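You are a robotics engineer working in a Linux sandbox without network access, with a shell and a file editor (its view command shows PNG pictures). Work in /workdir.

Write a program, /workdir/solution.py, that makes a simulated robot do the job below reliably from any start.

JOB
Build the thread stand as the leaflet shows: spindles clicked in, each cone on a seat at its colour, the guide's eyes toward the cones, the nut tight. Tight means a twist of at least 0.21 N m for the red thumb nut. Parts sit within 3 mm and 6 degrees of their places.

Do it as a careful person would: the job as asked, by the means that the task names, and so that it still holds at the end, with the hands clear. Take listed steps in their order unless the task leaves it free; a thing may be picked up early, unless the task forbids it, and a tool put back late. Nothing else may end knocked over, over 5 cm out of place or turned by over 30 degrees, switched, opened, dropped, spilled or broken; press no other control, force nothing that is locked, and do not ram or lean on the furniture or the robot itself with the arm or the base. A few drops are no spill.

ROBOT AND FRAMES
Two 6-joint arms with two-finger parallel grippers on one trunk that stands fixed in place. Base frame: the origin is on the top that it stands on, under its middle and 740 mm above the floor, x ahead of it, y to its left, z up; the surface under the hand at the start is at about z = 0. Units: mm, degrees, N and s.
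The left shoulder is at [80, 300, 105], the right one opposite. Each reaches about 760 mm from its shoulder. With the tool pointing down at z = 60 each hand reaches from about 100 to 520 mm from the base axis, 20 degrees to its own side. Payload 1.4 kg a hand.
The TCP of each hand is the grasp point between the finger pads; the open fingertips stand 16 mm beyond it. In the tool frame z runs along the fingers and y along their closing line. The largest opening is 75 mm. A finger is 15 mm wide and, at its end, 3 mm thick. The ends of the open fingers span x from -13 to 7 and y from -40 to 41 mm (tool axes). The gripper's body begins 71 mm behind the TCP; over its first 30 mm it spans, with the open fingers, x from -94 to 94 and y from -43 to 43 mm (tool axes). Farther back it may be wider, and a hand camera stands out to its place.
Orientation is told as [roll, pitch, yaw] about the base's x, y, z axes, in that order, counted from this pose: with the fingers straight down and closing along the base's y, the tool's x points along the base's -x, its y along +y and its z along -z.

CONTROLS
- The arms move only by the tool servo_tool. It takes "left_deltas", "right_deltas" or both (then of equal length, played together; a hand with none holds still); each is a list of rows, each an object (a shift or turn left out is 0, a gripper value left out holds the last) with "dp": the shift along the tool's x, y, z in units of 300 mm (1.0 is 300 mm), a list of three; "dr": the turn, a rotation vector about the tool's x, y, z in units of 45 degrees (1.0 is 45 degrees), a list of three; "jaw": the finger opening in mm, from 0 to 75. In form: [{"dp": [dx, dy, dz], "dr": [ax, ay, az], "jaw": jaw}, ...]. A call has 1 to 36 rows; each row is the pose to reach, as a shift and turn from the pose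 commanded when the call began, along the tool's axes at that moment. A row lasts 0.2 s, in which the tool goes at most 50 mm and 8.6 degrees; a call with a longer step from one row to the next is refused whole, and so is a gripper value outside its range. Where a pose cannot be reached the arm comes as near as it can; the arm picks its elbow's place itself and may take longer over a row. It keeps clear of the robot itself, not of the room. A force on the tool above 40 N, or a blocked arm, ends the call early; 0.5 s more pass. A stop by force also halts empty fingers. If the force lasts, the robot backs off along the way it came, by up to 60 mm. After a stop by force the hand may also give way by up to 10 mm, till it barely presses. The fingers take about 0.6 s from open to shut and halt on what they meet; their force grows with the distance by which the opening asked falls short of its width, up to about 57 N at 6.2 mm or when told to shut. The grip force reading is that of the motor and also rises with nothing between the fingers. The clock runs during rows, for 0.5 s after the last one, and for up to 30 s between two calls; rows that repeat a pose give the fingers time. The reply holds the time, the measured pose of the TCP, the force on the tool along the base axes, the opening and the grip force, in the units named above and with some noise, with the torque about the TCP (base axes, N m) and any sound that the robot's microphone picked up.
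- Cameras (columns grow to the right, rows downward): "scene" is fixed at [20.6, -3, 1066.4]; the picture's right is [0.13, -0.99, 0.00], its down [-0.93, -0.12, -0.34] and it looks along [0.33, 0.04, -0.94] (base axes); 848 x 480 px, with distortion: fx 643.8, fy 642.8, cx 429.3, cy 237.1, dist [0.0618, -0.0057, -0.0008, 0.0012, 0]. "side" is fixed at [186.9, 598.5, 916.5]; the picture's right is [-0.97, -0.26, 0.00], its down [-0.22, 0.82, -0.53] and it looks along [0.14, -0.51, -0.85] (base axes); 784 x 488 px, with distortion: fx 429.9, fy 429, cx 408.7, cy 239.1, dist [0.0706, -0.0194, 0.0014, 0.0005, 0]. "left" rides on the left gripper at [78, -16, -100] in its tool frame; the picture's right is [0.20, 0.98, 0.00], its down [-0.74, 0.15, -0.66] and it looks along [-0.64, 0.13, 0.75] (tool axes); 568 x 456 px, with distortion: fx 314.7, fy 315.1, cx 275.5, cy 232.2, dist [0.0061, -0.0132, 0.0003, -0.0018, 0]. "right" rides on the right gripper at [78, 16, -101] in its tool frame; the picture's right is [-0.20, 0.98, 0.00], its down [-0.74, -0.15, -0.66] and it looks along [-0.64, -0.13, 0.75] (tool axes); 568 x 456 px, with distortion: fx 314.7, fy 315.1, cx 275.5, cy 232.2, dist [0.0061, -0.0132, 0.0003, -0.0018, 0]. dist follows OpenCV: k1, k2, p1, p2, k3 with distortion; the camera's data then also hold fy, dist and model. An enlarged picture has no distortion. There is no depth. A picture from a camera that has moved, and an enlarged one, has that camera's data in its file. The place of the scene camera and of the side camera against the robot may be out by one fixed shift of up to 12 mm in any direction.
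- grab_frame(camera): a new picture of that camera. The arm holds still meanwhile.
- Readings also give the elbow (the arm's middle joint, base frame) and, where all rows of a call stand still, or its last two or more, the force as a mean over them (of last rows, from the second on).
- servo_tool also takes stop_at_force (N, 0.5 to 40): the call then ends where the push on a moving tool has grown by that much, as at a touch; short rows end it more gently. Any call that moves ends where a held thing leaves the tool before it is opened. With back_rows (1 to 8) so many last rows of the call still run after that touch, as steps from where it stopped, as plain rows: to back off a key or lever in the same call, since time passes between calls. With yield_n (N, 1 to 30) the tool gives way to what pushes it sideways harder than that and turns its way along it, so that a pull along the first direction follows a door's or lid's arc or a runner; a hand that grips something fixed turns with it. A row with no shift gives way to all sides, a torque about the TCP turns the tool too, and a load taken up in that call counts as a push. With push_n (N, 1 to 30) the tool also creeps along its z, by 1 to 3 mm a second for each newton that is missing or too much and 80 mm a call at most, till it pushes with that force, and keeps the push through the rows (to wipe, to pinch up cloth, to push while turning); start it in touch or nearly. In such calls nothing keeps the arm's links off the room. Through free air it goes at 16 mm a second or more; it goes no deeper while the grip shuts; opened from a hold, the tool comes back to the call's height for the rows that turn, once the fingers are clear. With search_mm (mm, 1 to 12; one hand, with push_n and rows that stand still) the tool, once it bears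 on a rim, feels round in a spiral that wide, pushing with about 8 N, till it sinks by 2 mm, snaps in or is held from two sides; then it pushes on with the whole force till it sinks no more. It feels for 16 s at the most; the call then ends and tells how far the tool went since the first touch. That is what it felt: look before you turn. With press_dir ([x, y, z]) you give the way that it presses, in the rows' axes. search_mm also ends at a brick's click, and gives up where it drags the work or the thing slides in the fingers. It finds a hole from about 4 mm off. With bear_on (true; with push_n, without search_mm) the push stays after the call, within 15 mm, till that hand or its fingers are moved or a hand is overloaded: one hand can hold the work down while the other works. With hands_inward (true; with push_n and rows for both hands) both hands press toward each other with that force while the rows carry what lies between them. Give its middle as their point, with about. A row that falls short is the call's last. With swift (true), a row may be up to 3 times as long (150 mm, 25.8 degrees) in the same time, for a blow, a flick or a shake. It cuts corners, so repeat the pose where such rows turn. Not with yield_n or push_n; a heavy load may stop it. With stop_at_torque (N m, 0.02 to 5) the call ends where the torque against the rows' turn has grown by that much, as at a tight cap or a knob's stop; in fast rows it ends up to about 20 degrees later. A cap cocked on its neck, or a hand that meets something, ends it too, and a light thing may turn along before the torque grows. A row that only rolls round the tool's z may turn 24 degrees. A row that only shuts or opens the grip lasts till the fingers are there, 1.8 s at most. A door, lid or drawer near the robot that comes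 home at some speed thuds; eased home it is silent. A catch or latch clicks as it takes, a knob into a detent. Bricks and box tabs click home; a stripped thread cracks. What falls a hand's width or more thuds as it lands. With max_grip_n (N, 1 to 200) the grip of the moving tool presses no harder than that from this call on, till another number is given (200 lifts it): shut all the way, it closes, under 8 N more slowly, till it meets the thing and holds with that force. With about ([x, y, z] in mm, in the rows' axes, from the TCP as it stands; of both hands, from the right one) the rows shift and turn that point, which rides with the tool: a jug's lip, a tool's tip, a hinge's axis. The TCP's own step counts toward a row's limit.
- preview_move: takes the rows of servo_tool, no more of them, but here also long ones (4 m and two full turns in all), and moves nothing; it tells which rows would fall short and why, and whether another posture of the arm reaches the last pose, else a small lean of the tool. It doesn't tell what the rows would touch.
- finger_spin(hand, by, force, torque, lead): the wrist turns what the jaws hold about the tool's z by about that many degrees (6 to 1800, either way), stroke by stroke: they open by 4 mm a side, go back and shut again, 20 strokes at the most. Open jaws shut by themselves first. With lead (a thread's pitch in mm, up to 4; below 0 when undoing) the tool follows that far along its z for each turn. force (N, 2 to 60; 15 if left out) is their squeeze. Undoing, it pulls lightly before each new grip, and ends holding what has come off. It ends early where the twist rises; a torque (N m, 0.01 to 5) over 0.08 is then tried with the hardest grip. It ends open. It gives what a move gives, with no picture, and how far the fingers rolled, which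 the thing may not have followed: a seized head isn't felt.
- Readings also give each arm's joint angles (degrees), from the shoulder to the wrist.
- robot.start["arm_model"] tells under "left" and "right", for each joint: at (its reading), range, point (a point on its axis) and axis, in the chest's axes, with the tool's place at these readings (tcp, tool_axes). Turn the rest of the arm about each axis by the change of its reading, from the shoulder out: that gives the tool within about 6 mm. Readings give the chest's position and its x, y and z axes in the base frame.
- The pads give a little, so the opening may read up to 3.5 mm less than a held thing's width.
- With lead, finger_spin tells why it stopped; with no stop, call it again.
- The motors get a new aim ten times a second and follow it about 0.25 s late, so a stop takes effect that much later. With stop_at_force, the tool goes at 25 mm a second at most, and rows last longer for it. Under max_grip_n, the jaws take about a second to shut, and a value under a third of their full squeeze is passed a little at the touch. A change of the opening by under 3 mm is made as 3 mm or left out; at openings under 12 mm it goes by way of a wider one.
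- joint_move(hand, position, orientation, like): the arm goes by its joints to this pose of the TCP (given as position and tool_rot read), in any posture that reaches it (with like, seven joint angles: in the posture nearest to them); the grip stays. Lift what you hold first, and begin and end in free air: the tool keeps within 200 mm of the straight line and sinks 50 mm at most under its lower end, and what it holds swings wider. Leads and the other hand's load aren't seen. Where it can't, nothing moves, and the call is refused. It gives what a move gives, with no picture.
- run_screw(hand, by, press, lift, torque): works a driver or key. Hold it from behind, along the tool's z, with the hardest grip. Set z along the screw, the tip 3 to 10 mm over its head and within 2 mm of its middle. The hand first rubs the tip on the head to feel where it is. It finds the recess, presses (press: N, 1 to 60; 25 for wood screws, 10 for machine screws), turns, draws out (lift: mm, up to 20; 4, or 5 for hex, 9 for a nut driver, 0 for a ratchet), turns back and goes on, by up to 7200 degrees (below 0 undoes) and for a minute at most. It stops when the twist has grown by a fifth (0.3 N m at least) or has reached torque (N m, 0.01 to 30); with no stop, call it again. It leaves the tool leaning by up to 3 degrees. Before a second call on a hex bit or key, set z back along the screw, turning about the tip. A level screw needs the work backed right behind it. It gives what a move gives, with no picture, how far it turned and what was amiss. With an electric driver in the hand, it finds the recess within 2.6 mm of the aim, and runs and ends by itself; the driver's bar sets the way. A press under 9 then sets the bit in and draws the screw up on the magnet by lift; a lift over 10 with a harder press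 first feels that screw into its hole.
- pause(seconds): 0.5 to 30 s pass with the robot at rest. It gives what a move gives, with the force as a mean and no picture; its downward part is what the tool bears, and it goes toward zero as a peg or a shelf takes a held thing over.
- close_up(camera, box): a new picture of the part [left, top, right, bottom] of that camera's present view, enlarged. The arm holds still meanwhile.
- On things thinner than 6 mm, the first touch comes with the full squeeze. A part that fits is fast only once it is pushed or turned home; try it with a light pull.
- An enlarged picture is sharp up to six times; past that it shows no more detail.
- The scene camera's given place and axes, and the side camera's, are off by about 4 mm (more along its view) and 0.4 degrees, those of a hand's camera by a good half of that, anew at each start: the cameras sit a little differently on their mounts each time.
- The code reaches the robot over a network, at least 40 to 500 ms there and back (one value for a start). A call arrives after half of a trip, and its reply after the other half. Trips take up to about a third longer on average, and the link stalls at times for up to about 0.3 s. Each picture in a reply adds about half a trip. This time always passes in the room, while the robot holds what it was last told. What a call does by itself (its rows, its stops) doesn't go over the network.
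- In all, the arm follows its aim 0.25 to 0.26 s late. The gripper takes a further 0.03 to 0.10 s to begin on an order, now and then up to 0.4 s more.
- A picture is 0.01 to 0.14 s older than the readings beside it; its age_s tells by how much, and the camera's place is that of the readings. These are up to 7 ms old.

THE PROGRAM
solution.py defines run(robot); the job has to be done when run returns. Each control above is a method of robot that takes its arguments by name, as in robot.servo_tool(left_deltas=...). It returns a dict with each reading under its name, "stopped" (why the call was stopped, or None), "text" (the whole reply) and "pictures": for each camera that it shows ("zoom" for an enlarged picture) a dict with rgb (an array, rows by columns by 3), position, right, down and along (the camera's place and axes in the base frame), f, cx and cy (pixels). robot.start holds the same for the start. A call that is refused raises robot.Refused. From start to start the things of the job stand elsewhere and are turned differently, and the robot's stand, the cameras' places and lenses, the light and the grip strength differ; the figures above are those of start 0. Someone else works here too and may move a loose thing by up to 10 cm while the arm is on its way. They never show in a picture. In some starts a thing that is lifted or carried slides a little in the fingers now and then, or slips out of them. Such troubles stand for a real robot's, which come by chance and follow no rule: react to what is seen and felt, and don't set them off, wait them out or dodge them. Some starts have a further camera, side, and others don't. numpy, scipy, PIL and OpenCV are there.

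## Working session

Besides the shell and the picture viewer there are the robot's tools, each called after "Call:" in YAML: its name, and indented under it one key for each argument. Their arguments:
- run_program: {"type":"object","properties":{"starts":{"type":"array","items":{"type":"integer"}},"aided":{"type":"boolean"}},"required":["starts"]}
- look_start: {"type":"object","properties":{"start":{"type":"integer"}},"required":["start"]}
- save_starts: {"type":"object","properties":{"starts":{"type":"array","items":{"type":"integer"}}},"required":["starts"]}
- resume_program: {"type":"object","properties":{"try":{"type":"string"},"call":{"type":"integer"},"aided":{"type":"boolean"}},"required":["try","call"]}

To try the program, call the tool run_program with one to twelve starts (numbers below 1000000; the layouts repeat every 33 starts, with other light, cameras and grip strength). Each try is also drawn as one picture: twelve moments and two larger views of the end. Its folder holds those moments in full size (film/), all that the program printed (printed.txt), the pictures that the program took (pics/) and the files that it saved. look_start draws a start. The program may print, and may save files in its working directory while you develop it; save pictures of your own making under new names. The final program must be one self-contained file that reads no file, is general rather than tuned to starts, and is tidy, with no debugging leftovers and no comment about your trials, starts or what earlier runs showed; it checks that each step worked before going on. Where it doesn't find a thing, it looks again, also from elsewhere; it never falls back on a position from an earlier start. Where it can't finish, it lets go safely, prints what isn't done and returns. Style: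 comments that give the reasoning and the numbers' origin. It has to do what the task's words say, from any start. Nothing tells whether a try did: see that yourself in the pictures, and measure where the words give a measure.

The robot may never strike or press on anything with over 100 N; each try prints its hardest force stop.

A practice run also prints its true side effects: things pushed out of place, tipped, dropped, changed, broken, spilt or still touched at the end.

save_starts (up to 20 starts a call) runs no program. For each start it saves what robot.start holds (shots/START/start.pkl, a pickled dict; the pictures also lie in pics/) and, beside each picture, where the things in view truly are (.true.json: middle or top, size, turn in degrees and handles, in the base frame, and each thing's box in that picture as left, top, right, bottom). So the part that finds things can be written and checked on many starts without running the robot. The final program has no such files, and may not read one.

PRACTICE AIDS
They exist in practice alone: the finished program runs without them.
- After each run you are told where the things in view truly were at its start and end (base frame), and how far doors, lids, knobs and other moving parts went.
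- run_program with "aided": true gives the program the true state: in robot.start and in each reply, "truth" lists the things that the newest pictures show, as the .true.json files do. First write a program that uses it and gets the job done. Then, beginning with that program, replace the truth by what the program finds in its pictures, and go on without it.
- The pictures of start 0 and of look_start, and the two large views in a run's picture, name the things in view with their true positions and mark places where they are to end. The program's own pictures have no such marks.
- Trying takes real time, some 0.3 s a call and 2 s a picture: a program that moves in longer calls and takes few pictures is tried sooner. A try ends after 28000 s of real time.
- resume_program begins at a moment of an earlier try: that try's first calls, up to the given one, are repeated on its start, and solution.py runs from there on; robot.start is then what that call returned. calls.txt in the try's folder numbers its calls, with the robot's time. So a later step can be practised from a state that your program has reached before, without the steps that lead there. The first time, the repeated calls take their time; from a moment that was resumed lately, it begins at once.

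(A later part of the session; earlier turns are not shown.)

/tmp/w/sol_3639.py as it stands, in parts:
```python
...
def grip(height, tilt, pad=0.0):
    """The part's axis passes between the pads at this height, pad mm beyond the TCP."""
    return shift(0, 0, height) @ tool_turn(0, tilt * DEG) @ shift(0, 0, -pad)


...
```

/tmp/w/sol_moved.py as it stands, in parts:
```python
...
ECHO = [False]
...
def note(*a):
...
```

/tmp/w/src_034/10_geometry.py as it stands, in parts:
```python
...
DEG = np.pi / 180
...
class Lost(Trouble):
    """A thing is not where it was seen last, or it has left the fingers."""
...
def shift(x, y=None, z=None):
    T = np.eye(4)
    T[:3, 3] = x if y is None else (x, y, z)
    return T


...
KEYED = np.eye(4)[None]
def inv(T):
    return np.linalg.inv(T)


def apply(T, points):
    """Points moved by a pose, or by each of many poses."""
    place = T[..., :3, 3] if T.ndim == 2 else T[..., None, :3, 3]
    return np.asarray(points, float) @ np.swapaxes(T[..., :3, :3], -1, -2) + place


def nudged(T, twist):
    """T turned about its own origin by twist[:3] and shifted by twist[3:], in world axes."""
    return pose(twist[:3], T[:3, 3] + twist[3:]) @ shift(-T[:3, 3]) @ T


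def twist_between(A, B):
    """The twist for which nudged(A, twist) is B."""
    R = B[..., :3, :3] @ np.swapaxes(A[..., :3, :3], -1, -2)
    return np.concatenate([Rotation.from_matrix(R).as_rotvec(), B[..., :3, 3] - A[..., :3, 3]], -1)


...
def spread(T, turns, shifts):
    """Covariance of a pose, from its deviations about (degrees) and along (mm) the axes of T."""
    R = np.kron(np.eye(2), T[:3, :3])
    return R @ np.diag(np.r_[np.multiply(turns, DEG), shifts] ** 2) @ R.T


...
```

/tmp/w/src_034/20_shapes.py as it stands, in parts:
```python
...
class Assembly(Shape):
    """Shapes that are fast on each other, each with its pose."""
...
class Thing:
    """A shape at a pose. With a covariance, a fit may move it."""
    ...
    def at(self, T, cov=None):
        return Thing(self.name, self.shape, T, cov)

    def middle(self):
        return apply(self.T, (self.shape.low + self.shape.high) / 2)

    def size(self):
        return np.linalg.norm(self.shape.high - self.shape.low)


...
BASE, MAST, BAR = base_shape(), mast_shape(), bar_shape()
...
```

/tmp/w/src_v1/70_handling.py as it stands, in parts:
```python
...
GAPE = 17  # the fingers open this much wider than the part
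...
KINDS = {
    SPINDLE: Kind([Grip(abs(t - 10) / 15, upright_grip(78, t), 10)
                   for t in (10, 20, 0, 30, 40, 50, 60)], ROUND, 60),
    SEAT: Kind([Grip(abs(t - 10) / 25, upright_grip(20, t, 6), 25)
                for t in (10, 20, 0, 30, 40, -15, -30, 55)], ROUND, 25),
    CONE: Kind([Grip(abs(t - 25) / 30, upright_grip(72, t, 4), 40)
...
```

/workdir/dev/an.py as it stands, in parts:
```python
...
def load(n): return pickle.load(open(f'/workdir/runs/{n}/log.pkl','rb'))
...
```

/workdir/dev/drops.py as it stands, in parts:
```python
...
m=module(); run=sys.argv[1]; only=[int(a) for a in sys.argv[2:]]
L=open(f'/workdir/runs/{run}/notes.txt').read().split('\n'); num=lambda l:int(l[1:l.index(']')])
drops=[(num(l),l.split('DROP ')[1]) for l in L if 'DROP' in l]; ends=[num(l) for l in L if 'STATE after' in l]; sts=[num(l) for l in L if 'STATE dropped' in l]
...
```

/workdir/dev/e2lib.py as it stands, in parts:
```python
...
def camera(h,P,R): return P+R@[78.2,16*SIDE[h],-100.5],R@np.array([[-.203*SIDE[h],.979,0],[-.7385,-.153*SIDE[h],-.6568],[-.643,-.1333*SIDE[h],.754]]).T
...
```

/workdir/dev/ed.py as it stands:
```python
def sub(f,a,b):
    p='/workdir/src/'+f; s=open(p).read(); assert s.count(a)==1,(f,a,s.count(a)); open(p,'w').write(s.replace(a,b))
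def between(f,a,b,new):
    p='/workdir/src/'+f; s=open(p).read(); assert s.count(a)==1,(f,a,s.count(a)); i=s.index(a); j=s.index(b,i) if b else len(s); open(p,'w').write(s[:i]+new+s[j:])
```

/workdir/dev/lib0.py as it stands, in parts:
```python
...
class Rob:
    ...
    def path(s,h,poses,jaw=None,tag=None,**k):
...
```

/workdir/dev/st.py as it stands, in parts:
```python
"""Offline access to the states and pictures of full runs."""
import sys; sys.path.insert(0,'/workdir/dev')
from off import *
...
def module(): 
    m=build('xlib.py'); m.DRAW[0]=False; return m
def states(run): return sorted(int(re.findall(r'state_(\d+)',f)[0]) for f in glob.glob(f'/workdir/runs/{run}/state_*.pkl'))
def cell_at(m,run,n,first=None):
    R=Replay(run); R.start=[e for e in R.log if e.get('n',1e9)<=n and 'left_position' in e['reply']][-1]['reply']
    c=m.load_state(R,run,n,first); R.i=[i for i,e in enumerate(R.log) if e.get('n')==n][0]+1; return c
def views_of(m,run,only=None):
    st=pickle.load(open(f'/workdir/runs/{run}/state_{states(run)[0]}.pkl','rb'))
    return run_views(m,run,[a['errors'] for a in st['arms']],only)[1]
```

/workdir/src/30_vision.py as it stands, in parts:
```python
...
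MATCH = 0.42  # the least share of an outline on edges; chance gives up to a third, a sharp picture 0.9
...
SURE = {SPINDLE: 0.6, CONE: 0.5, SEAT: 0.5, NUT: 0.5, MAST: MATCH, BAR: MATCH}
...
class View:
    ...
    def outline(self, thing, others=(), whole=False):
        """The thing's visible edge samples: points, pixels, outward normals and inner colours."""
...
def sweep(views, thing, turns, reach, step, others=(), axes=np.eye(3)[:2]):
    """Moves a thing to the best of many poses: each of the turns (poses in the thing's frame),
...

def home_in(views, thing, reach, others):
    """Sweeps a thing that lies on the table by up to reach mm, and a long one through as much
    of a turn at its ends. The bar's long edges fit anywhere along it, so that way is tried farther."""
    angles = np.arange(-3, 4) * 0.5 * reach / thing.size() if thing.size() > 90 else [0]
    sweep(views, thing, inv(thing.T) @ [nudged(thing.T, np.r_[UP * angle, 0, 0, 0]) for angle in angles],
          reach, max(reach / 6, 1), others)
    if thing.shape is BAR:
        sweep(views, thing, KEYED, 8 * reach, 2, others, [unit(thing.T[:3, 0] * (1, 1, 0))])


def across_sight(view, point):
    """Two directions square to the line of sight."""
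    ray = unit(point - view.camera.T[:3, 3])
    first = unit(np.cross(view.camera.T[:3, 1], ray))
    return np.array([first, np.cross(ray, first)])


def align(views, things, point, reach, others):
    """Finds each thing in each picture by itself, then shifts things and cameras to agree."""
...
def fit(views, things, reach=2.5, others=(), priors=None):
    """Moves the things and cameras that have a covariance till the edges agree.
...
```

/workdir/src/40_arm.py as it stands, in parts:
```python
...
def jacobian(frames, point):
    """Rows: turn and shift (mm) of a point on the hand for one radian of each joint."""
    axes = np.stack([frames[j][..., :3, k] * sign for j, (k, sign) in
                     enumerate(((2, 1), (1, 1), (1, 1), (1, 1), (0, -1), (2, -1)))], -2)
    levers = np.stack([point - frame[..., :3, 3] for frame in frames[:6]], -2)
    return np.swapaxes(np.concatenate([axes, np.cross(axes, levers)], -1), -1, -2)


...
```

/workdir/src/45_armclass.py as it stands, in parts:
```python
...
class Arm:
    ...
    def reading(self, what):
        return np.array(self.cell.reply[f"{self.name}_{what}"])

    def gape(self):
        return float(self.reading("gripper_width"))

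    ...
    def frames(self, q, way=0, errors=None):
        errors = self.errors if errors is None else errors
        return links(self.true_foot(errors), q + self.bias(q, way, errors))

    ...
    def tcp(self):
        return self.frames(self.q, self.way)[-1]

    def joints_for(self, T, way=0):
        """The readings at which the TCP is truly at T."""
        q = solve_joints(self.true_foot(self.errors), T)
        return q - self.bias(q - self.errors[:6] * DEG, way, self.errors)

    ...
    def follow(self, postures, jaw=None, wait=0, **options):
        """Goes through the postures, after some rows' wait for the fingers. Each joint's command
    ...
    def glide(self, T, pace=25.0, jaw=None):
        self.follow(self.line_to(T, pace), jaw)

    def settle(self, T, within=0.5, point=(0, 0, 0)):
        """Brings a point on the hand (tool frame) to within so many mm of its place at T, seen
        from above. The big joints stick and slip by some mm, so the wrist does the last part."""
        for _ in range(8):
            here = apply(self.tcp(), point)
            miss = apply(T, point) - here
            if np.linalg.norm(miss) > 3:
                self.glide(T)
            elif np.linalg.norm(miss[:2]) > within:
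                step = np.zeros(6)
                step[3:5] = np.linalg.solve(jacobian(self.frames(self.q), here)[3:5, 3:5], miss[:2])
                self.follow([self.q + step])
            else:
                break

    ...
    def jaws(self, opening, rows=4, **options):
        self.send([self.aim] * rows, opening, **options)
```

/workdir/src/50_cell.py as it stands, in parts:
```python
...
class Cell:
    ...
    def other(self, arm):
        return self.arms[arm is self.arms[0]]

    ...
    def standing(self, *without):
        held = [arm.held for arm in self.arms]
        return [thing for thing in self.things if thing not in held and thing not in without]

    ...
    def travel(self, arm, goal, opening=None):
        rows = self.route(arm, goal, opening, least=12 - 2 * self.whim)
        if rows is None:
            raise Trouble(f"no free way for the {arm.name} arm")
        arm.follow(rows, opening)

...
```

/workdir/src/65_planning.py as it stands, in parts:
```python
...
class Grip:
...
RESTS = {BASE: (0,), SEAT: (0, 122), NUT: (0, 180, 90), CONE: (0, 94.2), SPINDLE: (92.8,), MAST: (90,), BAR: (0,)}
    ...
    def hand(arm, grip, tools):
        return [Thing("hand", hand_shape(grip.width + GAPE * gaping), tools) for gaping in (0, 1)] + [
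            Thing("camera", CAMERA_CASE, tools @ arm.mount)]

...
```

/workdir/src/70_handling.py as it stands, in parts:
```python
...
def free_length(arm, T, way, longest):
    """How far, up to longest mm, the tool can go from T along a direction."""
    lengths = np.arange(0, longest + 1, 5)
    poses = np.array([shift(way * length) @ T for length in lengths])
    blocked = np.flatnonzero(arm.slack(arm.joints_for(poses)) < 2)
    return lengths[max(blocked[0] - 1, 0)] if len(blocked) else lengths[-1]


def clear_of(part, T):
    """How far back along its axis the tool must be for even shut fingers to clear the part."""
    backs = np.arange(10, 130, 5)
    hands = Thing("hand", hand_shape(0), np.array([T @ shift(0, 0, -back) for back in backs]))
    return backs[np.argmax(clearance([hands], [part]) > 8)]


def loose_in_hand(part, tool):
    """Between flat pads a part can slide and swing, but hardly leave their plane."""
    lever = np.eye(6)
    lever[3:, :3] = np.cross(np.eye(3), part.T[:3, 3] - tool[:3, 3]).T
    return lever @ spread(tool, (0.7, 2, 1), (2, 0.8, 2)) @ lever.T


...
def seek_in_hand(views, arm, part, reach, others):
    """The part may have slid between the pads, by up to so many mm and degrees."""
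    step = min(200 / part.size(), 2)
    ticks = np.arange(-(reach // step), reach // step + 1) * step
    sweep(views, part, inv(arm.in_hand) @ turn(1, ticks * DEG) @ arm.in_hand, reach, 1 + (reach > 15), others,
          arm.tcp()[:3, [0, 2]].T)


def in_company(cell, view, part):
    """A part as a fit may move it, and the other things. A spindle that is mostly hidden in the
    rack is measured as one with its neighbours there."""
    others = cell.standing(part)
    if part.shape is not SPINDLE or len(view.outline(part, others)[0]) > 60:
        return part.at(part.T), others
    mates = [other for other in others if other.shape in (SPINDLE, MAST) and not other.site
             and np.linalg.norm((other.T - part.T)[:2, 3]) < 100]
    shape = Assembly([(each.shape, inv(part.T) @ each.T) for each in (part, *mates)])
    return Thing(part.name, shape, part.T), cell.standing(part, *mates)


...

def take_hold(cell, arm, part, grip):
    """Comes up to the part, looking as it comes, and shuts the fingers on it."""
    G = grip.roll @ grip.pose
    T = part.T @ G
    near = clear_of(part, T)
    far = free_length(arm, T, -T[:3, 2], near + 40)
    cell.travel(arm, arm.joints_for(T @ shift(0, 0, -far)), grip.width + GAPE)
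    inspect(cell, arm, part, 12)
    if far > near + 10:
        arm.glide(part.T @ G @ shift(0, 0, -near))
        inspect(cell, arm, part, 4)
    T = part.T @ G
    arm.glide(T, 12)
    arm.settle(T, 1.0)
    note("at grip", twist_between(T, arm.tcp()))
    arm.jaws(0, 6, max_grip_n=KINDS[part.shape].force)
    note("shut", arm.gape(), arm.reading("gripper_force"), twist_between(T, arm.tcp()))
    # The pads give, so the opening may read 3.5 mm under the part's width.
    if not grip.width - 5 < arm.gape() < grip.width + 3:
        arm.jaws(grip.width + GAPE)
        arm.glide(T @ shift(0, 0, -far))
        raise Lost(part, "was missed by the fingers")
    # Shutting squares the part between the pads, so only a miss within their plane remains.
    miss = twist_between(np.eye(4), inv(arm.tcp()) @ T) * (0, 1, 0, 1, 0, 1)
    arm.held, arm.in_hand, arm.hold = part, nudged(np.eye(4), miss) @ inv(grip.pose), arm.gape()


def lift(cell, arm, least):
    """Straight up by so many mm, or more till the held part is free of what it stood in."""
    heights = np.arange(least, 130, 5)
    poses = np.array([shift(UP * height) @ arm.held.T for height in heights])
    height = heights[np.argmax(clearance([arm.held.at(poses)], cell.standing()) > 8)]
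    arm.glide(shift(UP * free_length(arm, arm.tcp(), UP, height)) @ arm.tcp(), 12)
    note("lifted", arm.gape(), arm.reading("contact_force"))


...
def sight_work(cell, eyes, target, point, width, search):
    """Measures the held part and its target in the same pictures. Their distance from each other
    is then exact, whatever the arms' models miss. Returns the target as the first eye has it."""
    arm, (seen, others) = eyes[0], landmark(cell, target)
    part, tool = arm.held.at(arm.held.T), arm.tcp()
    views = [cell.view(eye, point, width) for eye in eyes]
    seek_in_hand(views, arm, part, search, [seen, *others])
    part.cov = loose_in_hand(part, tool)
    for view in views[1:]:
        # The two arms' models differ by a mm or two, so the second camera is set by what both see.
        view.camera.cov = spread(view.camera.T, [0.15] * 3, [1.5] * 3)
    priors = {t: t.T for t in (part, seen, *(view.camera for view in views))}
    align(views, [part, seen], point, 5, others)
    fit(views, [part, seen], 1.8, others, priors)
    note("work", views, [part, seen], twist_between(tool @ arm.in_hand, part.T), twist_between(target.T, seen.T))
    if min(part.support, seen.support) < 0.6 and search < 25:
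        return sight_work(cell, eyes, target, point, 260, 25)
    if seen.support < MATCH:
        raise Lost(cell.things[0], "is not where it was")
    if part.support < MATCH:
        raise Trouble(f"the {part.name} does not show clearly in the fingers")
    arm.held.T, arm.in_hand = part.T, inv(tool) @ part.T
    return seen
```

```bash
cd /workdir; cat > /tmp/w/e3.py <<'EOF'
import sys; sys.path.insert(0,'/workdir/dev')
from ed import *
between('70_handling.py','def in_company(cell','\n\ndef take_hold','''def sight_standing(view, thing, reach, others):
    """A thing on the table as a hand's camera has it. At the end of its reach an arm may sag by
    10 mm more or less than its model says, so even the thing's height is in doubt."""
    seen = thing.at(thing.T, spread(np.eye(4), (0.4, 0.4, 3), (5, 5, 3)))
    home_in([view], seen, reach, others, across_sight(view, thing.middle()))
    for _ in range(2):
        fit([view], [seen], 2.5, others, {seen: thing.T})
    return seen


def sight_in_company(cell, view, part, reach):
    """Where a part is mostly hidden or seems far off, its neighbours tell what the model misses."""
    mates = [other for other in cell.standing(part) if other.shape in KINDS
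             and np.linalg.norm((other.T - part.T)[:2, 3]) < 140]
    shape = Assembly([(each.shape, inv(part.T) @ each.T) for each in (part, *mates)])
    others = cell.standing(part, *mates)
    group = sight_standing(view, Thing(part.name, shape, part.T), reach, others)
    seen = part.at(group.T, spread(group.T, [0.2] * 3, [0.7] * 3))
    fit([view], [seen], 2, others + [each.at(group.T @ inv(part.T) @ each.T) for each in mates])
    # What cannot be seen is taken on trust, as the fingers will tell.
    if seen.seen < 25 and seen.seen >= 25 * seen.support:
        pass
    return seen, group


def inspect(cell, arm, part, reach):
    """Measures a part that the hand is about to take, with that hand's camera."""
    view = cell.view(arm, part.middle(), min(0.8 * part.size(), 200) + 2 * reach + 20)
''')
sub('30_vision.py',"def home_in(views, thing, reach, others):","def home_in(views, thing, reach, others, axes=np.eye(3)[:2]):")
sub('30_vision.py',"reach, max(reach / 6, 1), others)","reach, max(reach / 6, 1), others, axes)")
EOF
python3 /tmp/w/e3.py; cat > /tmp/w/c5.py <<'EOF'
import sys; sys.path.insert(0,'/workdir/dev')
from st import *
m=module(); m.ECHO[0]=False; DEG=m.DEG; np.set_printoptions(precision=1,suppress=True)
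def old(v,part,reach,others):
    seen=part.at(part.T); m.home_in([v],seen,reach,others); seen.cov=m.spread(np.eye(4),(.4,.4,3),(5,5,1.5)); m.fit([v],[seen],2.5,others,{seen:part.T}); return seen
for run in sys.argv[1:]:
    L=[]
    for l in open(f'/workdir/runs/{run}/notes.txt'):
        if '] inspect <' in l:
            name=l.split('<')[1].split(' [')[0]; p=np.array([float(x) for x in l.split(' [')[1].split(']')[0].split()])
            if p[2]<40: L.append((int(l[1:l.index(']')]),name,p))
    V=views_of(m,run,{n for n,_,_ in L}); out=[]; cache={}
    for n,name,p in L:
        s=max(s for s in states(run) if s<n)
        if s not in cache: cache={s:cell_at(m,run,s)}
        c=cache[s]; v=V[n]; part=min([t for t in c.things if t.name==name],key=lambda t:np.linalg.norm(t.T[:2,3]-p[:2]))
        if np.linalg.norm(part.T[:2,3]-p[:2])>14: continue
        others=c.standing(part); T0=v.camera.T; mid=part.middle()
        near=[t for t in c.things if np.linalg.norm(t.middle()-mid)<230 and (t.shape in m.KINDS or t.shape is m.BASE)]
        g=m.Thing('g',m.Assembly([(t.shape,m.shift(-mid)@t.T) for t in near]),m.shift(mid))
        m.sweep([v],g,m.KEYED,16,1,(),m.across_sight(v,mid)); v.camera.T=m.shift(mid-g.T[:3,3])@T0
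        for t in near: t.cov=None
        for r in (4,2.5,2.5):
            v.camera.cov=m.spread(v.camera.T,[.7]*3,[8]*3); m.fit([v],near,r,c.things,{v.camera:T0})
        ref=m.apply(T0@m.inv(v.camera.T),mid); rs=(round(part.support,2),sum(t.seen for t in near)); v.camera.T=T0; v.camera.cov=None
        res=[old(v,part,12,others),m.sight_standing(v,part,12,others),*m.sight_in_company(c,v,part,20)]
        res[3].middle=lambda t=res[3]: m.apply(t.T@m.inv(part.T),mid)
        out.append(dict(run=run,n=n,name=name,ref=ref-mid,rs=rs,vis=len(v.outline(part,others)[0]),err=[r.middle()-ref for r in res],sup=[(r.support,r.seen) for r in res]))
    pickle.dump(out,open(f'/tmp/w/insp_{run}.pkl','wb')); print(run,len(out),flush=True)
EOF
cd /tmp/w; time (OMP_NUM_THREADS=1 python3 c5.py 034_start55 034_start54 034_start75 034_start45 > c1a.txt 2>&1 &  OMP_NUM_THREADS=1 python3 c5.py 034_start50 034_start113 033_start39 033_start90 > c1b.txt 2>&1; wait); cat c1a.txt c1b.txt
cat > /tmp/w/c6.py <<'EOF'
import pickle,glob,numpy as np
np.set_printoptions(precision=1,suppress=True,linewidth=200)
A=[r for f in sorted(glob.glob('/tmp/w/insp_*.pkl')) for r in pickle.load(open(f,'rb'))]
for k in ('spindle','seat','cone','mast','bar','nut'):
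    B=[r for r in A if k in r['name'] and r['rs'][0]>0.5]; E=np.array([r['err'] for r in B]); N=np.linalg.norm(E,axis=2); S=np.array([r['sup'] for r in B])[...,0]; R=np.array([r['ref'] for r in B])
    print(k,len(B),'model err sd',R.std(0),'mean',R.mean(0),'| med',np.median(N,0),'90%',np.percentile(N,90,0),'max',N.max(0),'| sup min',(100*S.min(0)).round())
for r in A:
    N=np.linalg.norm(r['err'],axis=1)
    if N[1]>2.5 or N[2]>2.5 or r['vis']<60 or r['sup'][1][0]<0.6: print(r['run'][4:],r['n'],r['name'],'vis',r['vis'],'ref',r['ref'],float(r['rs'][0]),r['rs'][1],'err',N,[f'{a:.2f}/{b}' for a,b in r['sup']])
EOF
python3 /tmp/w/c6.py
```

```text
034_start55 13
034_start54 37
034_start75 38
034_start45 38
034_start50 36
034_start113 36
033_start39 35
033_start90 36
spindle 83 model err sd [1.7 1.2 2.4] mean [-2.2  1.8 -1.3] | med [1.8 1.7 1.  0.9] 90% [5.2 4.3 4.1 4.2] max [10.5  9.6 14.  14. ] | sup min [11. 33. 32. 38.]
seat 68 model err sd [1.2 1.  1. ] mean [-0.8  0.6  0.1] | med [0. 0. 0. 0.] 90% [0.1 0.1 0.1 0. ] max [0.1 0.2 0.2 0.2] | sup min [79. 79. 79. 79.]
cone 72 model err sd [0.9 0.9 3.2] mean [ 0.4 -0.3 -1. ] | med [0.1 0.1 0.1 0. ] 90% [0.5 0.4 0.3 0.2] max [14.4  2.9  8.5  8.7] | sup min [26. 92. 31. 62.]
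mast 13 model err sd [1.  1.  1.6] mean [-2.6  2.2 -1. ] | med [0.3 0.2 0.5 0.5] 90% [2.6 3.  1.8 1.7] max [ 3.3 10.3  8.1  8. ] | sup min [58. 61. 68. 68.]
bar 16 model err sd [1.2 1.2 0.9] mean [-0.4  0.3  0.3] | med [0.3 0.2 0.2 0.2] 90% [1.7 1.7 2.9 3. ] max [3.  4.5 4.5 4.5] | sup min [71. 71. 58. 58.]
nut 12 model err sd [1.3 1.2 1.8] mean [-1.7 -0.3 -1.1] | med [0.2 0.1 0.  0.1] 90% [4.7 1.  0.8 0.9] max [5.3 1.1 1.  1.2] | sup min [78. 91. 91. 91.]
start39 91 spindle vis 130 ref [-0.5  0.6 -0.6] 0.77 308 err [2.6 3.  0.3 0.1] ['0.88/114', '0.87/113', '0.84/109', '0.77/305']
start39 93 spindle vis 130 ref [-0.9  0.8 -0.4] 0.81 269 err [2.5 2.8 0.2 0. ] ['0.88/115', '0.88/115', '0.88/115', '0.80/273']
start39 153 spindle vis 67 ref [-1.5  2.1  1.1] 0.93 203 err [0.2 1.2 6.2 6.3] ['0.87/33', '0.78/39', '0.32/11', '0.47/106']
start39 190 spindle vis 127 ref [-0.5  1.1 -0.1] 0.87 203 err [1.5 1.6 2.6 2.8] ['0.98/125', '0.98/124', '0.77/85', '0.79/174']
start39 221 spindle vis 129 ref [-1.5  2.3  1.3] 0.94 165 err [2.8 0.1 4.1 4. ] ['0.83/109', '0.94/123', '0.78/90', '0.78/127']
start39 223 spindle vis 127 ref [-0.8  1.   0.1] 0.89 134 err [3.1 3.3 0.7 0.8] ['0.91/116', '0.91/116', '0.88/112', '0.89/134']
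start39 588 nut vis 76 ref [ 0. -0. -0.] 0.0 0 err [0. 0. 0. 0.] ['0.00/0', '0.00/0', '0.00/0', '0.00/0']
start90 164 spindle vis 129 ref [-0.8  2.6 -2. ] 0.93 340 err [2.6 2.5 0.  0. ] ['0.90/116', '0.90/116', '0.92/119', '0.94/319']
start90 473 mast vis 178 ref [-1.2  2.5 -2.9] 0.92 168 err [ 3.3 10.3  1.   1. ] ['0.66/118', '0.76/136', '0.89/162', '0.89/162']
start113 162 spindle vis 68 ref [-2.8  1.2 -0.2] 0.81 187 err [1.3 3.3 7.8 7.2] ['0.84/31', '0.79/26', '0.70/28', '0.63/143']
start113 246 spindle vis 130 ref [-1.8  1.1  0.2] 0.88 152 err [1.4 1.7 4.6 4.5] ['0.90/117', '0.91/118', '0.73/83', '0.77/122']
start113 248 spindle vis 127 ref [-3.3  1.4 -0.3] 0.91 140 err [0.8 3.2 0.7 0.8] ['0.89/113', '0.85/108', '0.90/114', '0.90/137']
start113 504 mast vis 185 ref [-3.3  0.9 -0.3] 0.76 139 err [0.2 3.2 0.2 0.2] ['0.77/140', '0.80/145', '0.77/140', '0.77/140']
start45 295 spindle vis 130 ref [-2.5  2.4  1.2] 0.9 153 err [0.4 3.  1.4 1.1] ['0.90/117', '0.83/108', '0.88/114', '0.85/148']
start45 297 spindle vis 127 ref [-2.9  2.2  1.1] 0.92 139 err [0.2 0.1 3.2 3.2] ['0.91/115', '0.91/116', '0.70/89', '0.74/101']
start45 345 seat vis 142 ref [12.7  0.3  8.9] 0.06 8 err [15.6 15.6 15.6 15.6] ['0.00/0', '0.00/0', '0.00/0', '0.00/0']
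start45 620 bar vis 252 ref [ 0.3  1.1 -1. ] 0.75 193 err [3.  4.5 4.5 4.5] ['0.73/182', '0.75/189', '0.76/190', '0.75/189']
start50 151 spindle vis 76 ref [-1.9  4.2 -0.7] 0.84 190 err [ 1.6  1.6 14.  14. ] ['0.83/39', '0.83/39', '0.57/34', '0.48/110']
start50 153 spindle vis 67 ref [-2.1  4.  -2. ] 0.88 185 err [1.4 1.2 6.6 6.4] ['1.00/15', '1.00/14', '0.76/25', '0.38/83']
start50 223 spindle vis 126 ref [-1.3  3.  -1.1] 0.85 130 err [2.9 2.9 1.5 1.6] ['0.93/117', '0.93/117', '0.93/117', '0.89/136']
start50 475 mast vis 187 ref [-3.3  2.8 -2.8] 0.73 135 err [2.3 2.3 8.1 8. ] ['0.90/167', '0.90/167', '0.71/132', '0.72/133']
start50 517 bar vis 191 ref [1.3 0.3 2.3] 0.94 180 err [0.3 0.2 4.1 4.1] ['0.93/174', '0.94/175', '0.58/107', '0.58/107']
start54 89 spindle vis 122 ref [-5.7  3.  -4. ] 0.8 193 err [3. 5. 0. 0.] ['0.95/103', '0.81/85', '0.80/77', '0.84/196']
start54 91 spindle vis 113 ref [-6.9  2.9 -1.1] 0.92 223 err [0.4 4.  2.1 1.9] ['0.94/91', '0.85/82', '0.76/74', '0.78/176']
start54 161 spindle vis 129 ref [-2.2  1.8 -4.7] 0.86 248 err [5.3 4.3 0.2 0.1] ['0.92/119', '0.94/122', '0.88/100', '0.77/240']
start54 187 spindle vis 129 ref [-2.2  1.7 -4.9] 0.78 280 err [5.7 5.5 0.3 0.1] ['0.84/109', '0.84/109', '0.84/96', '0.87/261']
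start54 189 spindle vis 129 ref [-2.5  1.9 -5. ] 0.81 260 err [5.3 4.3 1.  0.9] ['0.87/112', '0.89/115', '0.88/100', '0.82/235']
start54 213 spindle vis 129 ref [-2.2  1.9 -4.6] 0.81 213 err [5.3 4.8 0.5 0.4] ['0.84/108', '0.85/110', '0.83/95', '0.82/193']
start54 215 spindle vis 129 ref [-3.   1.8 -5.1] 0.81 216 err [4.8 3.6 0.3 0.1] ['0.88/113', '0.92/110', '0.88/100', '0.88/203']
start54 239 spindle vis 130 ref [-2.2  2.6 -4.9] 0.85 158 err [4.2 3.  1.8 1.9] ['0.84/109', '0.85/110', '0.86/98', '0.78/141']
start54 241 spindle vis 130 ref [-2.9  2.2 -5.5] 0.81 132 err [6.1 3.4 2.  2.2] ['0.82/107', '0.92/105', '0.87/99', '0.88/121']
start54 377 seat vis 122 ref [-0.  0.  0.] 0.0 0 err [0. 0. 0. 0.] ['0.00/0', '0.00/0', '0.00/0', '0.00/0']
start54 513 black cone vis 89 ref [ -1.3  -3.6 -12.4] 0.93 228 err [13.   2.9  8.5  8.7] ['0.54/48', '0.93/81', '0.31/30', '0.62/178']
start54 740 nut vis 50 ref [-3.4  1.3 -4.8] 0.98 49 err [5.2 1.1 1.  1.2] ['0.78/36', '0.98/45', '0.98/45', '0.98/45']
start54 742 nut vis 48 ref [-3.8  1.1 -4.8] 0.98 47 err [5.3 1.1 0.9 1. ] ['0.79/31', '0.97/38', '0.97/38', '0.97/38']
start55 142 spindle vis 130 ref [-0.2 -2.4 -3.5] 0.89 253 err [4.8 4.9 1.1 1. ] ['0.93/121', '0.91/118', '0.94/107', '0.93/239']
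start55 272 spindle vis 117 ref [-8.   2.5 -2.1] 0.2 258 err [3.  3.3 4.1 4.1] ['0.30/37', '0.25/27', '0.14/12', '0.63/141']
start55 274 spindle vis 91 ref [-8.7  2.2 -3.9] 0.18 218 err [5.1 8.5 6.2 6.2] ['0.28/30', '0.24/22', '0.22/21', '0.48/144']
start55 310 spindle vis 77 ref [-3.8  2.9 -5.8] 0.97 245 err [6.9 0.9 5.8 6.1] ['0.31/14', '0.96/27', '0.71/44', '0.42/133']
start55 576 spindle vis 76 ref [-4.3  3.7 -6. ] 0.92 225 err [4.3 0.7 4.1 2.8] ['0.24/9', '0.92/24', '0.44/27', '0.56/173']
start55 602 spindle vis 76 ref [-3.9  3.6 -6. ] 0.83 215 err [4.5 0.8 5.6 5.8] ['0.28/11', '0.70/16', '0.55/33', '0.46/144']
start55 627 spindle vis 50 ref [-4.5  3.7 -5.9] 0.88 204 err [7.9 1.2 4.7 4.8] ['0.29/12', '0.70/16', '0.52/31', '0.64/192']
start55 655 spindle vis 79 ref [-4.2  1.9 -5.8] 0.96 229 err [10.3  2.   4.2  4.2] ['0.40/19', '0.65/33', '0.64/39', '0.56/184']
start55 657 spindle vis 64 ref [-5.4  2.  -6.3] 0.93 216 err [10.5  9.6  0.4  0.4] ['1.00/6', '0.35/21', '0.96/51', '0.72/217']
start55 829 spindle vis 77 ref [-4.2  3.6 -6.3] 0.96 226 err [5.2 8.2 3.3 3.4] ['0.11/5', '0.33/25', '0.69/42', '0.57/184']
start75 219 spindle vis 121 ref [-5.9  2.4 -1.3] 0.66 181 err [4.9 4.8 2.9 2.8] ['0.85/89', '0.84/102', '0.93/112', '0.88/229']
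start75 221 spindle vis 113 ref [-5.8  2.  -0.5] 0.65 164 err [1.2 7.2 1.  0.4] ['0.75/85', '0.61/69', '0.76/86', '0.68/162']
start75 260 spindle vis 130 ref [-1.5  0.6  0.7] 0.82 215 err [1.1 3.5 0.1 0.1] ['0.84/109', '0.88/115', '0.83/108', '0.83/215']
start75 287 spindle vis 130 ref [0.6 0.3 4.4] 0.89 148 err [4.4 1.3 3.2 3.3] ['0.86/111', '0.87/112', '0.84/109', '0.82/147']
start75 289 spindle vis 127 ref [-1.5 -0.2  0.5] 0.84 124 err [1.4 3.1 0.6 0.6] ['0.87/111', '0.89/113', '0.84/107', '0.84/125']
real	2m23.500s
user	4m15.945s
sys	0m6.056s
```

```bash
cd /workdir; cat > /tmp/w/e4.py <<'EOF'
import sys; sys.path.insert(0,'/workdir/dev')
from ed import *
sub('30_vision.py',"def home_in(views, thing, reach, others, axes=np.eye(3)[:2]):","def home_in(views, thing, reach, others):")
sub('30_vision.py',"reach, max(reach / 6, 1), others, axes)","reach, max(reach / 6, 1), others)")
between('70_handling.py','def sight_standing(view','\n\ndef lift','''def take_bearings(cell, view, point, reach):
    """Sets a hand's camera right by the things round a point. At the end of its reach an arm may
    be 12 mm off its model, and one thin part does not tell in which way. Returns on how many
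    edge samples that rests."""
    near = [thing for thing in cell.standing() if thing.shape in RESTS and np.linalg.norm(thing.middle() - point) < 230]
    supposed, others = view.camera.T, cell.standing(*near)
    group = Thing("group", Assembly([(thing.shape, thing.T) for thing in near]), np.eye(4))
    sweep([view], group, KEYED, reach, 1, others, across_sight(view, point))
    view.camera.T, near = inv(group.T) @ supposed, [thing.at(thing.T) for thing in near]
    for span in (4, 2.5, 2.5):
        view.camera.cov = spread(view.camera.T, [reach / 20] * 3, [reach / 2] * 3)
        fit([view], near, span, others, {view.camera: supposed})
    view.camera.cov = None
    return sum(thing.seen for thing in near if thing.support > 0.6)


def sight_standing(cell, arm, part, drift, reach):
    """Measures a standing part. Returns the drift: the shift from true poses to those that the
    arm's model has here."""
    view = cell.view(arm, apply(drift, part.middle()), min(0.8 * part.size(), 200) + 2 * reach + 20)
    supposed, others = view.camera.T, cell.standing(part)
    view.camera.T = inv(drift) @ supposed
    evidence = take_bearings(cell, view, part.middle(), reach)
    seen = part.at(part.T, spread(np.eye(4), (0.3, 0.3, 1), (1, 1, 0.5)))
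    fit([view], [seen], 2.5, others)
    # What is nearly hidden is taken on trust; the fingers will tell.
    showing = len(view.outline(seen, others)[0]) > 25
    if showing and (seen.support < 0.7 or part.shape is BAR):
        moved = part.at(part.T, spread(np.eye(4), (0.4, 0.4, 3), (5, 5, 1.5)))
        home_in([view], moved, 12, others)
        fit([view], [moved], 2.5, others, {moved: part.T})
        seen = max(seen, moved, key=lambda thing: thing.seen)
    note("inspect", [view], [seen], twist_between(part.T, seen.T), twist_between(seen.T, supposed @ inv(view.camera.T) @ seen.T), evidence)
    if seen.support < SURE[part.shape] if showing else evidence < 40:
        raise Lost(part, "is not where it was")
    part.T = seen.T
    return supposed @ inv(view.camera.T)


def sight_offered(cell, arm, part, reach):
    """Measures a part in the other hand."""
    view = cell.view(arm, part.middle(), min(0.8 * part.size(), 200) + 2 * reach + 20)
    seen, others, giver = part.at(part.T), cell.standing(), cell.other(arm)
    seek_in_hand([view], giver, seen, reach, others)
    sweep([view], seen, KEYED, 4, 1, others, across_sight(view, part.middle()))
    seen.cov = loose_in_hand(seen, giver.tcp()) + spread(seen.T, [0.3] * 3, [2] * 3)
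    fit([view], [seen], 2.5, others)
    note("offered", [view], [seen], twist_between(part.T, seen.T))
    # Where little of it shows, that little has to match well.
    if seen.support >= (MATCH if seen.seen > 25 else 0.8) and seen.seen >= 10:
        part.T, giver.in_hand = seen.T, inv(giver.tcp()) @ seen.T
    elif reach < 25:
        sight_offered(cell, arm, part, 25)
    else:
        raise Lost(part, "is not where it was")


def take_hold(cell, arm, part, grip):
    """Comes up to the part, looking as it comes, and shuts the fingers on it."""
    G, drift = grip.roll @ grip.pose, np.eye(4)
    T = part.T @ G
    near = clear_of(part, T)
    far = free_length(arm, T, -T[:3, 2], near + 40)
    cell.travel(arm, arm.joints_for(T @ shift(0, 0, -far)), grip.width + GAPE)
    for reach in (14, 5) if far > near + 10 else (14,):
        if reach == 5:
            arm.glide(T @ shift(0, 0, -near))
        if part in cell.standing():
            drift = sight_standing(cell, arm, part, drift, reach)
        else:
            sight_offered(cell, arm, part, reach)
        T = drift @ part.T @ G
    arm.glide(T, 12)
    arm.settle(T, 1.0)
    note("at grip", twist_between(T, arm.tcp()))
    arm.jaws(0, 6, max_grip_n=KINDS[part.shape].force)
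    note("shut", arm.gape(), arm.reading("gripper_force"), twist_between(T, arm.tcp()))
    # The pads give, so the opening may read 3.5 mm under the part's width.
    if not grip.width - 5 < arm.gape() < grip.width + 3:
        arm.jaws(grip.width + GAPE)
        arm.glide(T @ shift(0, 0, -far))
        raise Lost(part, "was missed by the fingers")
    # Shutting squares the part between the pads, so only a miss within their plane remains.
    miss = twist_between(np.eye(4), inv(arm.tcp()) @ T) * (0, 1, 0, 1, 0, 1)
    arm.held, arm.in_hand, arm.hold = part, nudged(np.eye(4), miss) @ inv(grip.pose), arm.gape()
    part.T = arm.tcp() @ arm.in_hand
''')
sub('45_armclass.py','''        for _ in range(8):
            here = apply(self.tcp(), point)
            miss = apply(T, point) - here
            if np.linalg.norm(miss) > 3:
''','''        for step in range(9):
            here = apply(self.tcp(), point)
            miss = apply(T, point) - here
            if np.linalg.norm(miss) > 3 or (abs(miss[2]) > 1.5 and step < 2):
''')
sub('45_armclass.py','''                step = np.zeros(6)
                step[3:5] = np.linalg.solve(jacobian(self.frames(self.q), here)[3:5, 3:5], miss[:2])
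                self.follow([self.q + step])''','''                change = np.zeros(6)
                change[3:5] = np.linalg.solve(jacobian(self.frames(self.q), here)[3:5, 3:5], miss[:2])
                self.follow([self.q + change])''')
EOF
python3 /tmp/w/e4.py; cat > /tmp/w/c7.py <<'EOF'
import sys; sys.path.insert(0,'/workdir/dev')
from st import *
import time
m=module(); m.ECHO[0]=False; DEG=m.DEG; np.set_printoptions(precision=1,suppress=True)
for run in sys.argv[1:]:
    A=pickle.load(open(f'/tmp/w/insp_{run}.pkl','rb')); P={}
    for l in open(f'/workdir/runs/{run}/notes.txt'):
        if '] inspect <' in l: P[int(l[1:l.index(']')])]=np.array([float(x) for x in l.split(' [')[1].split(']')[0].split()])
    V=views_of(m,run,{r['n'] for r in A}); last=None; t0=time.time()
    for r in A:
        n=r['n']; second=last is not None and n-last<=3
        if not second:
            c=cell_at(m,run,max(s for s in states(run) if s<n)); drift=np.eye(4)
            part=min([t for t in c.things if t.name==r['name']],key=lambda t:np.linalg.norm(t.T[:2,3]-P[n][:2])); mid=part.middle()
        c.view=lambda *a: V[n]; last=n
        try: drift=m.sight_standing(c,None,part,drift,5 if second else 14); ok=''
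        except m.Trouble as x: ok='LOST'; last=None
        err=np.linalg.norm(m.apply(drift,part.middle())-mid-r['ref'])
        if ok or err>2: print(run[4:],ok,f'err {err:.1f}',second,'ref',r['ref'],float(r['rs'][0]),m.LINES[-1].split('inspect')[0][1:0],n,m.LINES[-1][13:])
    print(run,len(A),f'{(time.time()-t0)/len(A):.1f} s',flush=True)
EOF
cd /tmp/w; (OMP_NUM_THREADS=1 python3 c7.py 034_start55 034_start54 034_start75 034_start45 > c1a.txt 2>&1 &  OMP_NUM_THREADS=1 python3 c7.py 034_start50 034_start113 033_start39 033_start90 > c1b.txt 2>&1; wait); cat c1a.txt c1b.txt | sed -E 's/ lean [-0-9.]+ yaw [-0-9.]+//; s/rot\[[^]]*\] //g; s/ +/ /g' | cut -c1-190
```

```text
start55 err 7.4 True ref [-0.2 -2.4 -3.5] 0.89 142 spindle [ 466.9 -451.7 8. ] sup 0.75/97> mm[-3.9 1.7 -1. ] mm[-0.5 -2.2 3.3] 0
start55 LOST err 8.6 False ref [-8. 2.5 -2.1] 0.2 272 spindle [ 469.4 -453.7 8.9] sup 0.34/38> mm[-1.4 -0.4 -0.1] mm[-8.4 2.7 -2.1] 238
start55 LOST err 9.8 False ref [-8.7 2.2 -3.9] 0.18 274 spindle [ 469.5 -453.9 9. ] sup 0.30/29> mm[-1.3 -0.6 -0.1] mm[-9. 2.3 -3.9] 200
034_start55 13 0.6 s
start54 LOST err 1.7 True ref [-0. 0. 0.] 0.0 377 seat [ 173.7 -289.1 0. ] sup 0.00/0> mm[0. 0. 0.] mm[-0. 1.2 1.2] 0
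034_start54 37 0.4 s
start75 err 4.6 False ref [-5.9 2.4 -1.3] 0.66 219 spindle [ 507.7 -569.5 8.9] sup 0.83/100> mm[ 4.2 -1.9 -0.1] mm[-6. 1.9 -1.2] 182
start75 err 3.7 True ref [-5.8 2. -0.5] 0.65 221 spindle [ 506.8 -569.1 9.3] sup 0.81/92> mm[-0.9 0.5 0.5] mm[-6.3 1.7 1.2] 177
034_start75 38 0.5 s
start45 err 2.2 True ref [ 0.3 1.6 -1.3] 0.61 202 spindle [ 430.6 -462.4 9.3] sup 0.80/104> mm[-0.1 0.3 0.1] mm[-0.1 1.6 0.1] 251
start45 err 2.1 True ref [-3.1 3. 1.1] 0.91 261 spindle [ 430.3 -547. 9.1] sup 0.85/108> mm[0. 0. 0.1] mm[-0.5 1.8 0.4] 205
start45 LOST err 16.1 True ref [12.7 0.3 8.9] 0.06 345 seat [ 223. -501.6 0.3] sup 0.00/0> mm[0. 0. 0.] mm[-0.6 -0.7 -0.1] 0
034_start45 38 0.5 s
034_start50 36 0.4 s
034_start113 36 0.4 s
start39 LOST err 0.0 False ref [ 0. -0. -0.] 0.0 588 nut [ 475.9 -253.6 -0.8] sup 0.11/7> mm[ 3.8 -10.6 -0.9] mm[ 2. -7.6 -7.8] 0
033_start39 35 0.5 s
033_start90 36 0.4 s
```

```bash
cd /workdir; cat > /tmp/w/e5.py <<'EOF'
import sys; sys.path.insert(0,'/workdir/dev')
from ed import *
sub('70_handling.py','''    view.camera.cov = None
    return sum(thing.seen for thing in near if thing.support > 0.6)
''','''    view.camera.cov, evidence = None, sum(thing.seen for thing in near if thing.support > 0.6)
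    if evidence < 40 and reach < 14:
        view.camera.T = supposed
        return take_bearings(cell, view, point, 14)
    return evidence
''')
sub('70_handling.py',"align(views, [part, seen], point, 5, others)","align(views, [part, seen], point, max(5, search / 2), others)")
EOF
python3 /tmp/w/e5.py; python3 - <<'EOF'
import re,glob,numpy as np
np.set_printoptions(precision=1,suppress=True)
for f in sorted(glob.glob('/workdir/runs/03[34]_*/notes.txt')):
    W=[];M=[];S=[]
    for l in open(f):
        if '] work <' in l:
            mm=re.findall(r'mm\[([^]]*)\]',l); W.append([np.linalg.norm([float(x) for x in a.split()]) for a in mm]); S.append([float(x) for x in re.findall(r'sup ([0-9.]+)',l)])
    if W: W=np.array(W); print(f[14:-10],len(W),'part',np.sort(W[:,0])[-4:],'target',np.sort(W[:,1])[-4:],'sup',100*np.sort(np.array(S),0)[:3].T.ravel())
EOF
```

```text
033_start39 28 part [1.5 1.5 1.6 2.6] target [1.9 2.1 2.5 3.3] sup [78. 81. 81. 84. 90. 91.]
033_start42 22 part [1.2 1.5 1.9 2.5] target [1.3 1.4 1.4 1.9] sup [85. 87. 88. 88. 92. 92.]
033_start80 14 part [1.6 1.9 2.5 2.7] target [0.7 0.7 0.8 0.8] sup [88. 88. 89. 85. 88. 93.]
033_start90 28 part [2.5 2.5 2.5 2.6] target [1.2 1.2 1.3 1.9] sup [78. 79. 79. 71. 86. 88.]
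034_start113 34 part [2.2 2.2 2.2 2.4] target [1.5 1.5 1.6 1.8] sup [75. 78. 80. 65. 79. 81.]
034_start45 28 part [1.7 1.9 2.2 2.7] target [1.  1.2 1.4 1.6] sup [79. 79. 82. 82. 84. 85.]
034_start50 28 part [2.4 2.4 3.  6.4] target [1.8 1.8 1.8 2.2] sup [80. 83. 84. 80. 80. 81.]
034_start54 32 part [ 3.8  3.8  4.3 14.6] target [2.8 2.9 2.9 3. ] sup [68. 78. 81. 84. 87. 88.]
034_start55 6 part [0.3 0.4 3.2 5.9] target [1.4 1.7 1.7 2.2] sup [ 90.  91.  91.  95.  96. 100.]
034_start75 30 part [2.  2.1 2.1 3.3] target [2.5 2.6 2.6 2.7] sup [64. 75. 82. 74. 76. 85.]
```

```bash
cd /workdir; cat dev/fakepatch.py; cat dev/tf.py; grep -n "inspect" src/*.py
```

```text
import os
def _insp(cell,arm,part,reach): pass
m.inspect=_insp
_j=m.Arm.jaws
def jaws(s,opening,rows=4,**k):
    _j(s,opening if opening>0 or 'max_grip_n' not in k else W[0],rows)
W=[10]; m.Arm.jaws=jaws
_p=m.take_hold
def take_hold(cell,arm,part,G): W[0]=G.width; _p(cell,arm,part,G)
m.take_hold=take_hold
m.sight_work=lambda cell,eyes,target,*a: target
_c=m.click_home
def click_home(arm,goal):
    arm.cell.robot.r.state['text']='heard: snap'; _c(arm,goal); arm.cell.robot.r.state['text']=''
m.click_home=click_home
m.measure=lambda cell,arm,part,site:0
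def look(s): s.height=0; s.askew=-2
m.Strokes.look=look
m.Strokes.tighten=lambda s,free:None
m.save_state=lambda *a:None
def get_ready(cell):
    import glob
    n=int(sys.argv[1]); cell.unknown=[]
    extra=pickle.load(open('/workdir/dev/extra.pkl','rb')).get(n%33,{})
    cell.things=m.truth_world(cell.robot.start['truth'],**extra); return list(m.THREADS[:2])+['yellow','purple','black']
m.ready=get_ready
_t=m.Cell.travel
def travel(cell,arm,goal,opening=None):
    try: _t(cell,arm,goal,opening)
    except m.Trouble as e:
        if 'no free way' in str(e):
            np=m.np; print('NOWAY',arm.name,(arm.q/m.DEG).round(),(goal/m.DEG).round(),'held',arm.held and arm.held.name,'other',(cell.other(arm).q/m.DEG).round())
            for d in list(m.itertools.islice(cell.detours(arm,goal),6)):
                rows=cell.rows_through(arm,[arm.q,*d,goal]); print('NOWAY  ',cell.room(arm,np.vstack([arm.q,rows]),opening).round().astype(int).tolist())
        raise
m.Cell.travel=travel
def look_over(cell,low,high,times): return []
if os.environ.get('DROPFAKE'):
    def refind(cell,thing):
        T=next(m.free_spots(cell,thing,cell.standing(thing))); thing.T=T@m.turn(2,1.)@m.resting(thing.shape,m.RESTS[thing.shape][-1] if thing.shape in (m.SPINDLE,m.MAST,m.CONE) else 0)
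    m.refind=refind
import sys; sys.path.insert(0,'/workdir/dev')
from fake import *
m=load_module(); m.ECHO[0]=True; m.DRAW[0]=False
if len(sys.argv)>2: exec(sys.argv[2])
m.run(Fake(int(sys.argv[1]),m))
src/70_handling.py:83:    note("inspect", [view], [seen], twist_between(part.T, seen.T), twist_between(seen.T, supposed @ inv(view.camera.T) @ seen.T), evidence)
```

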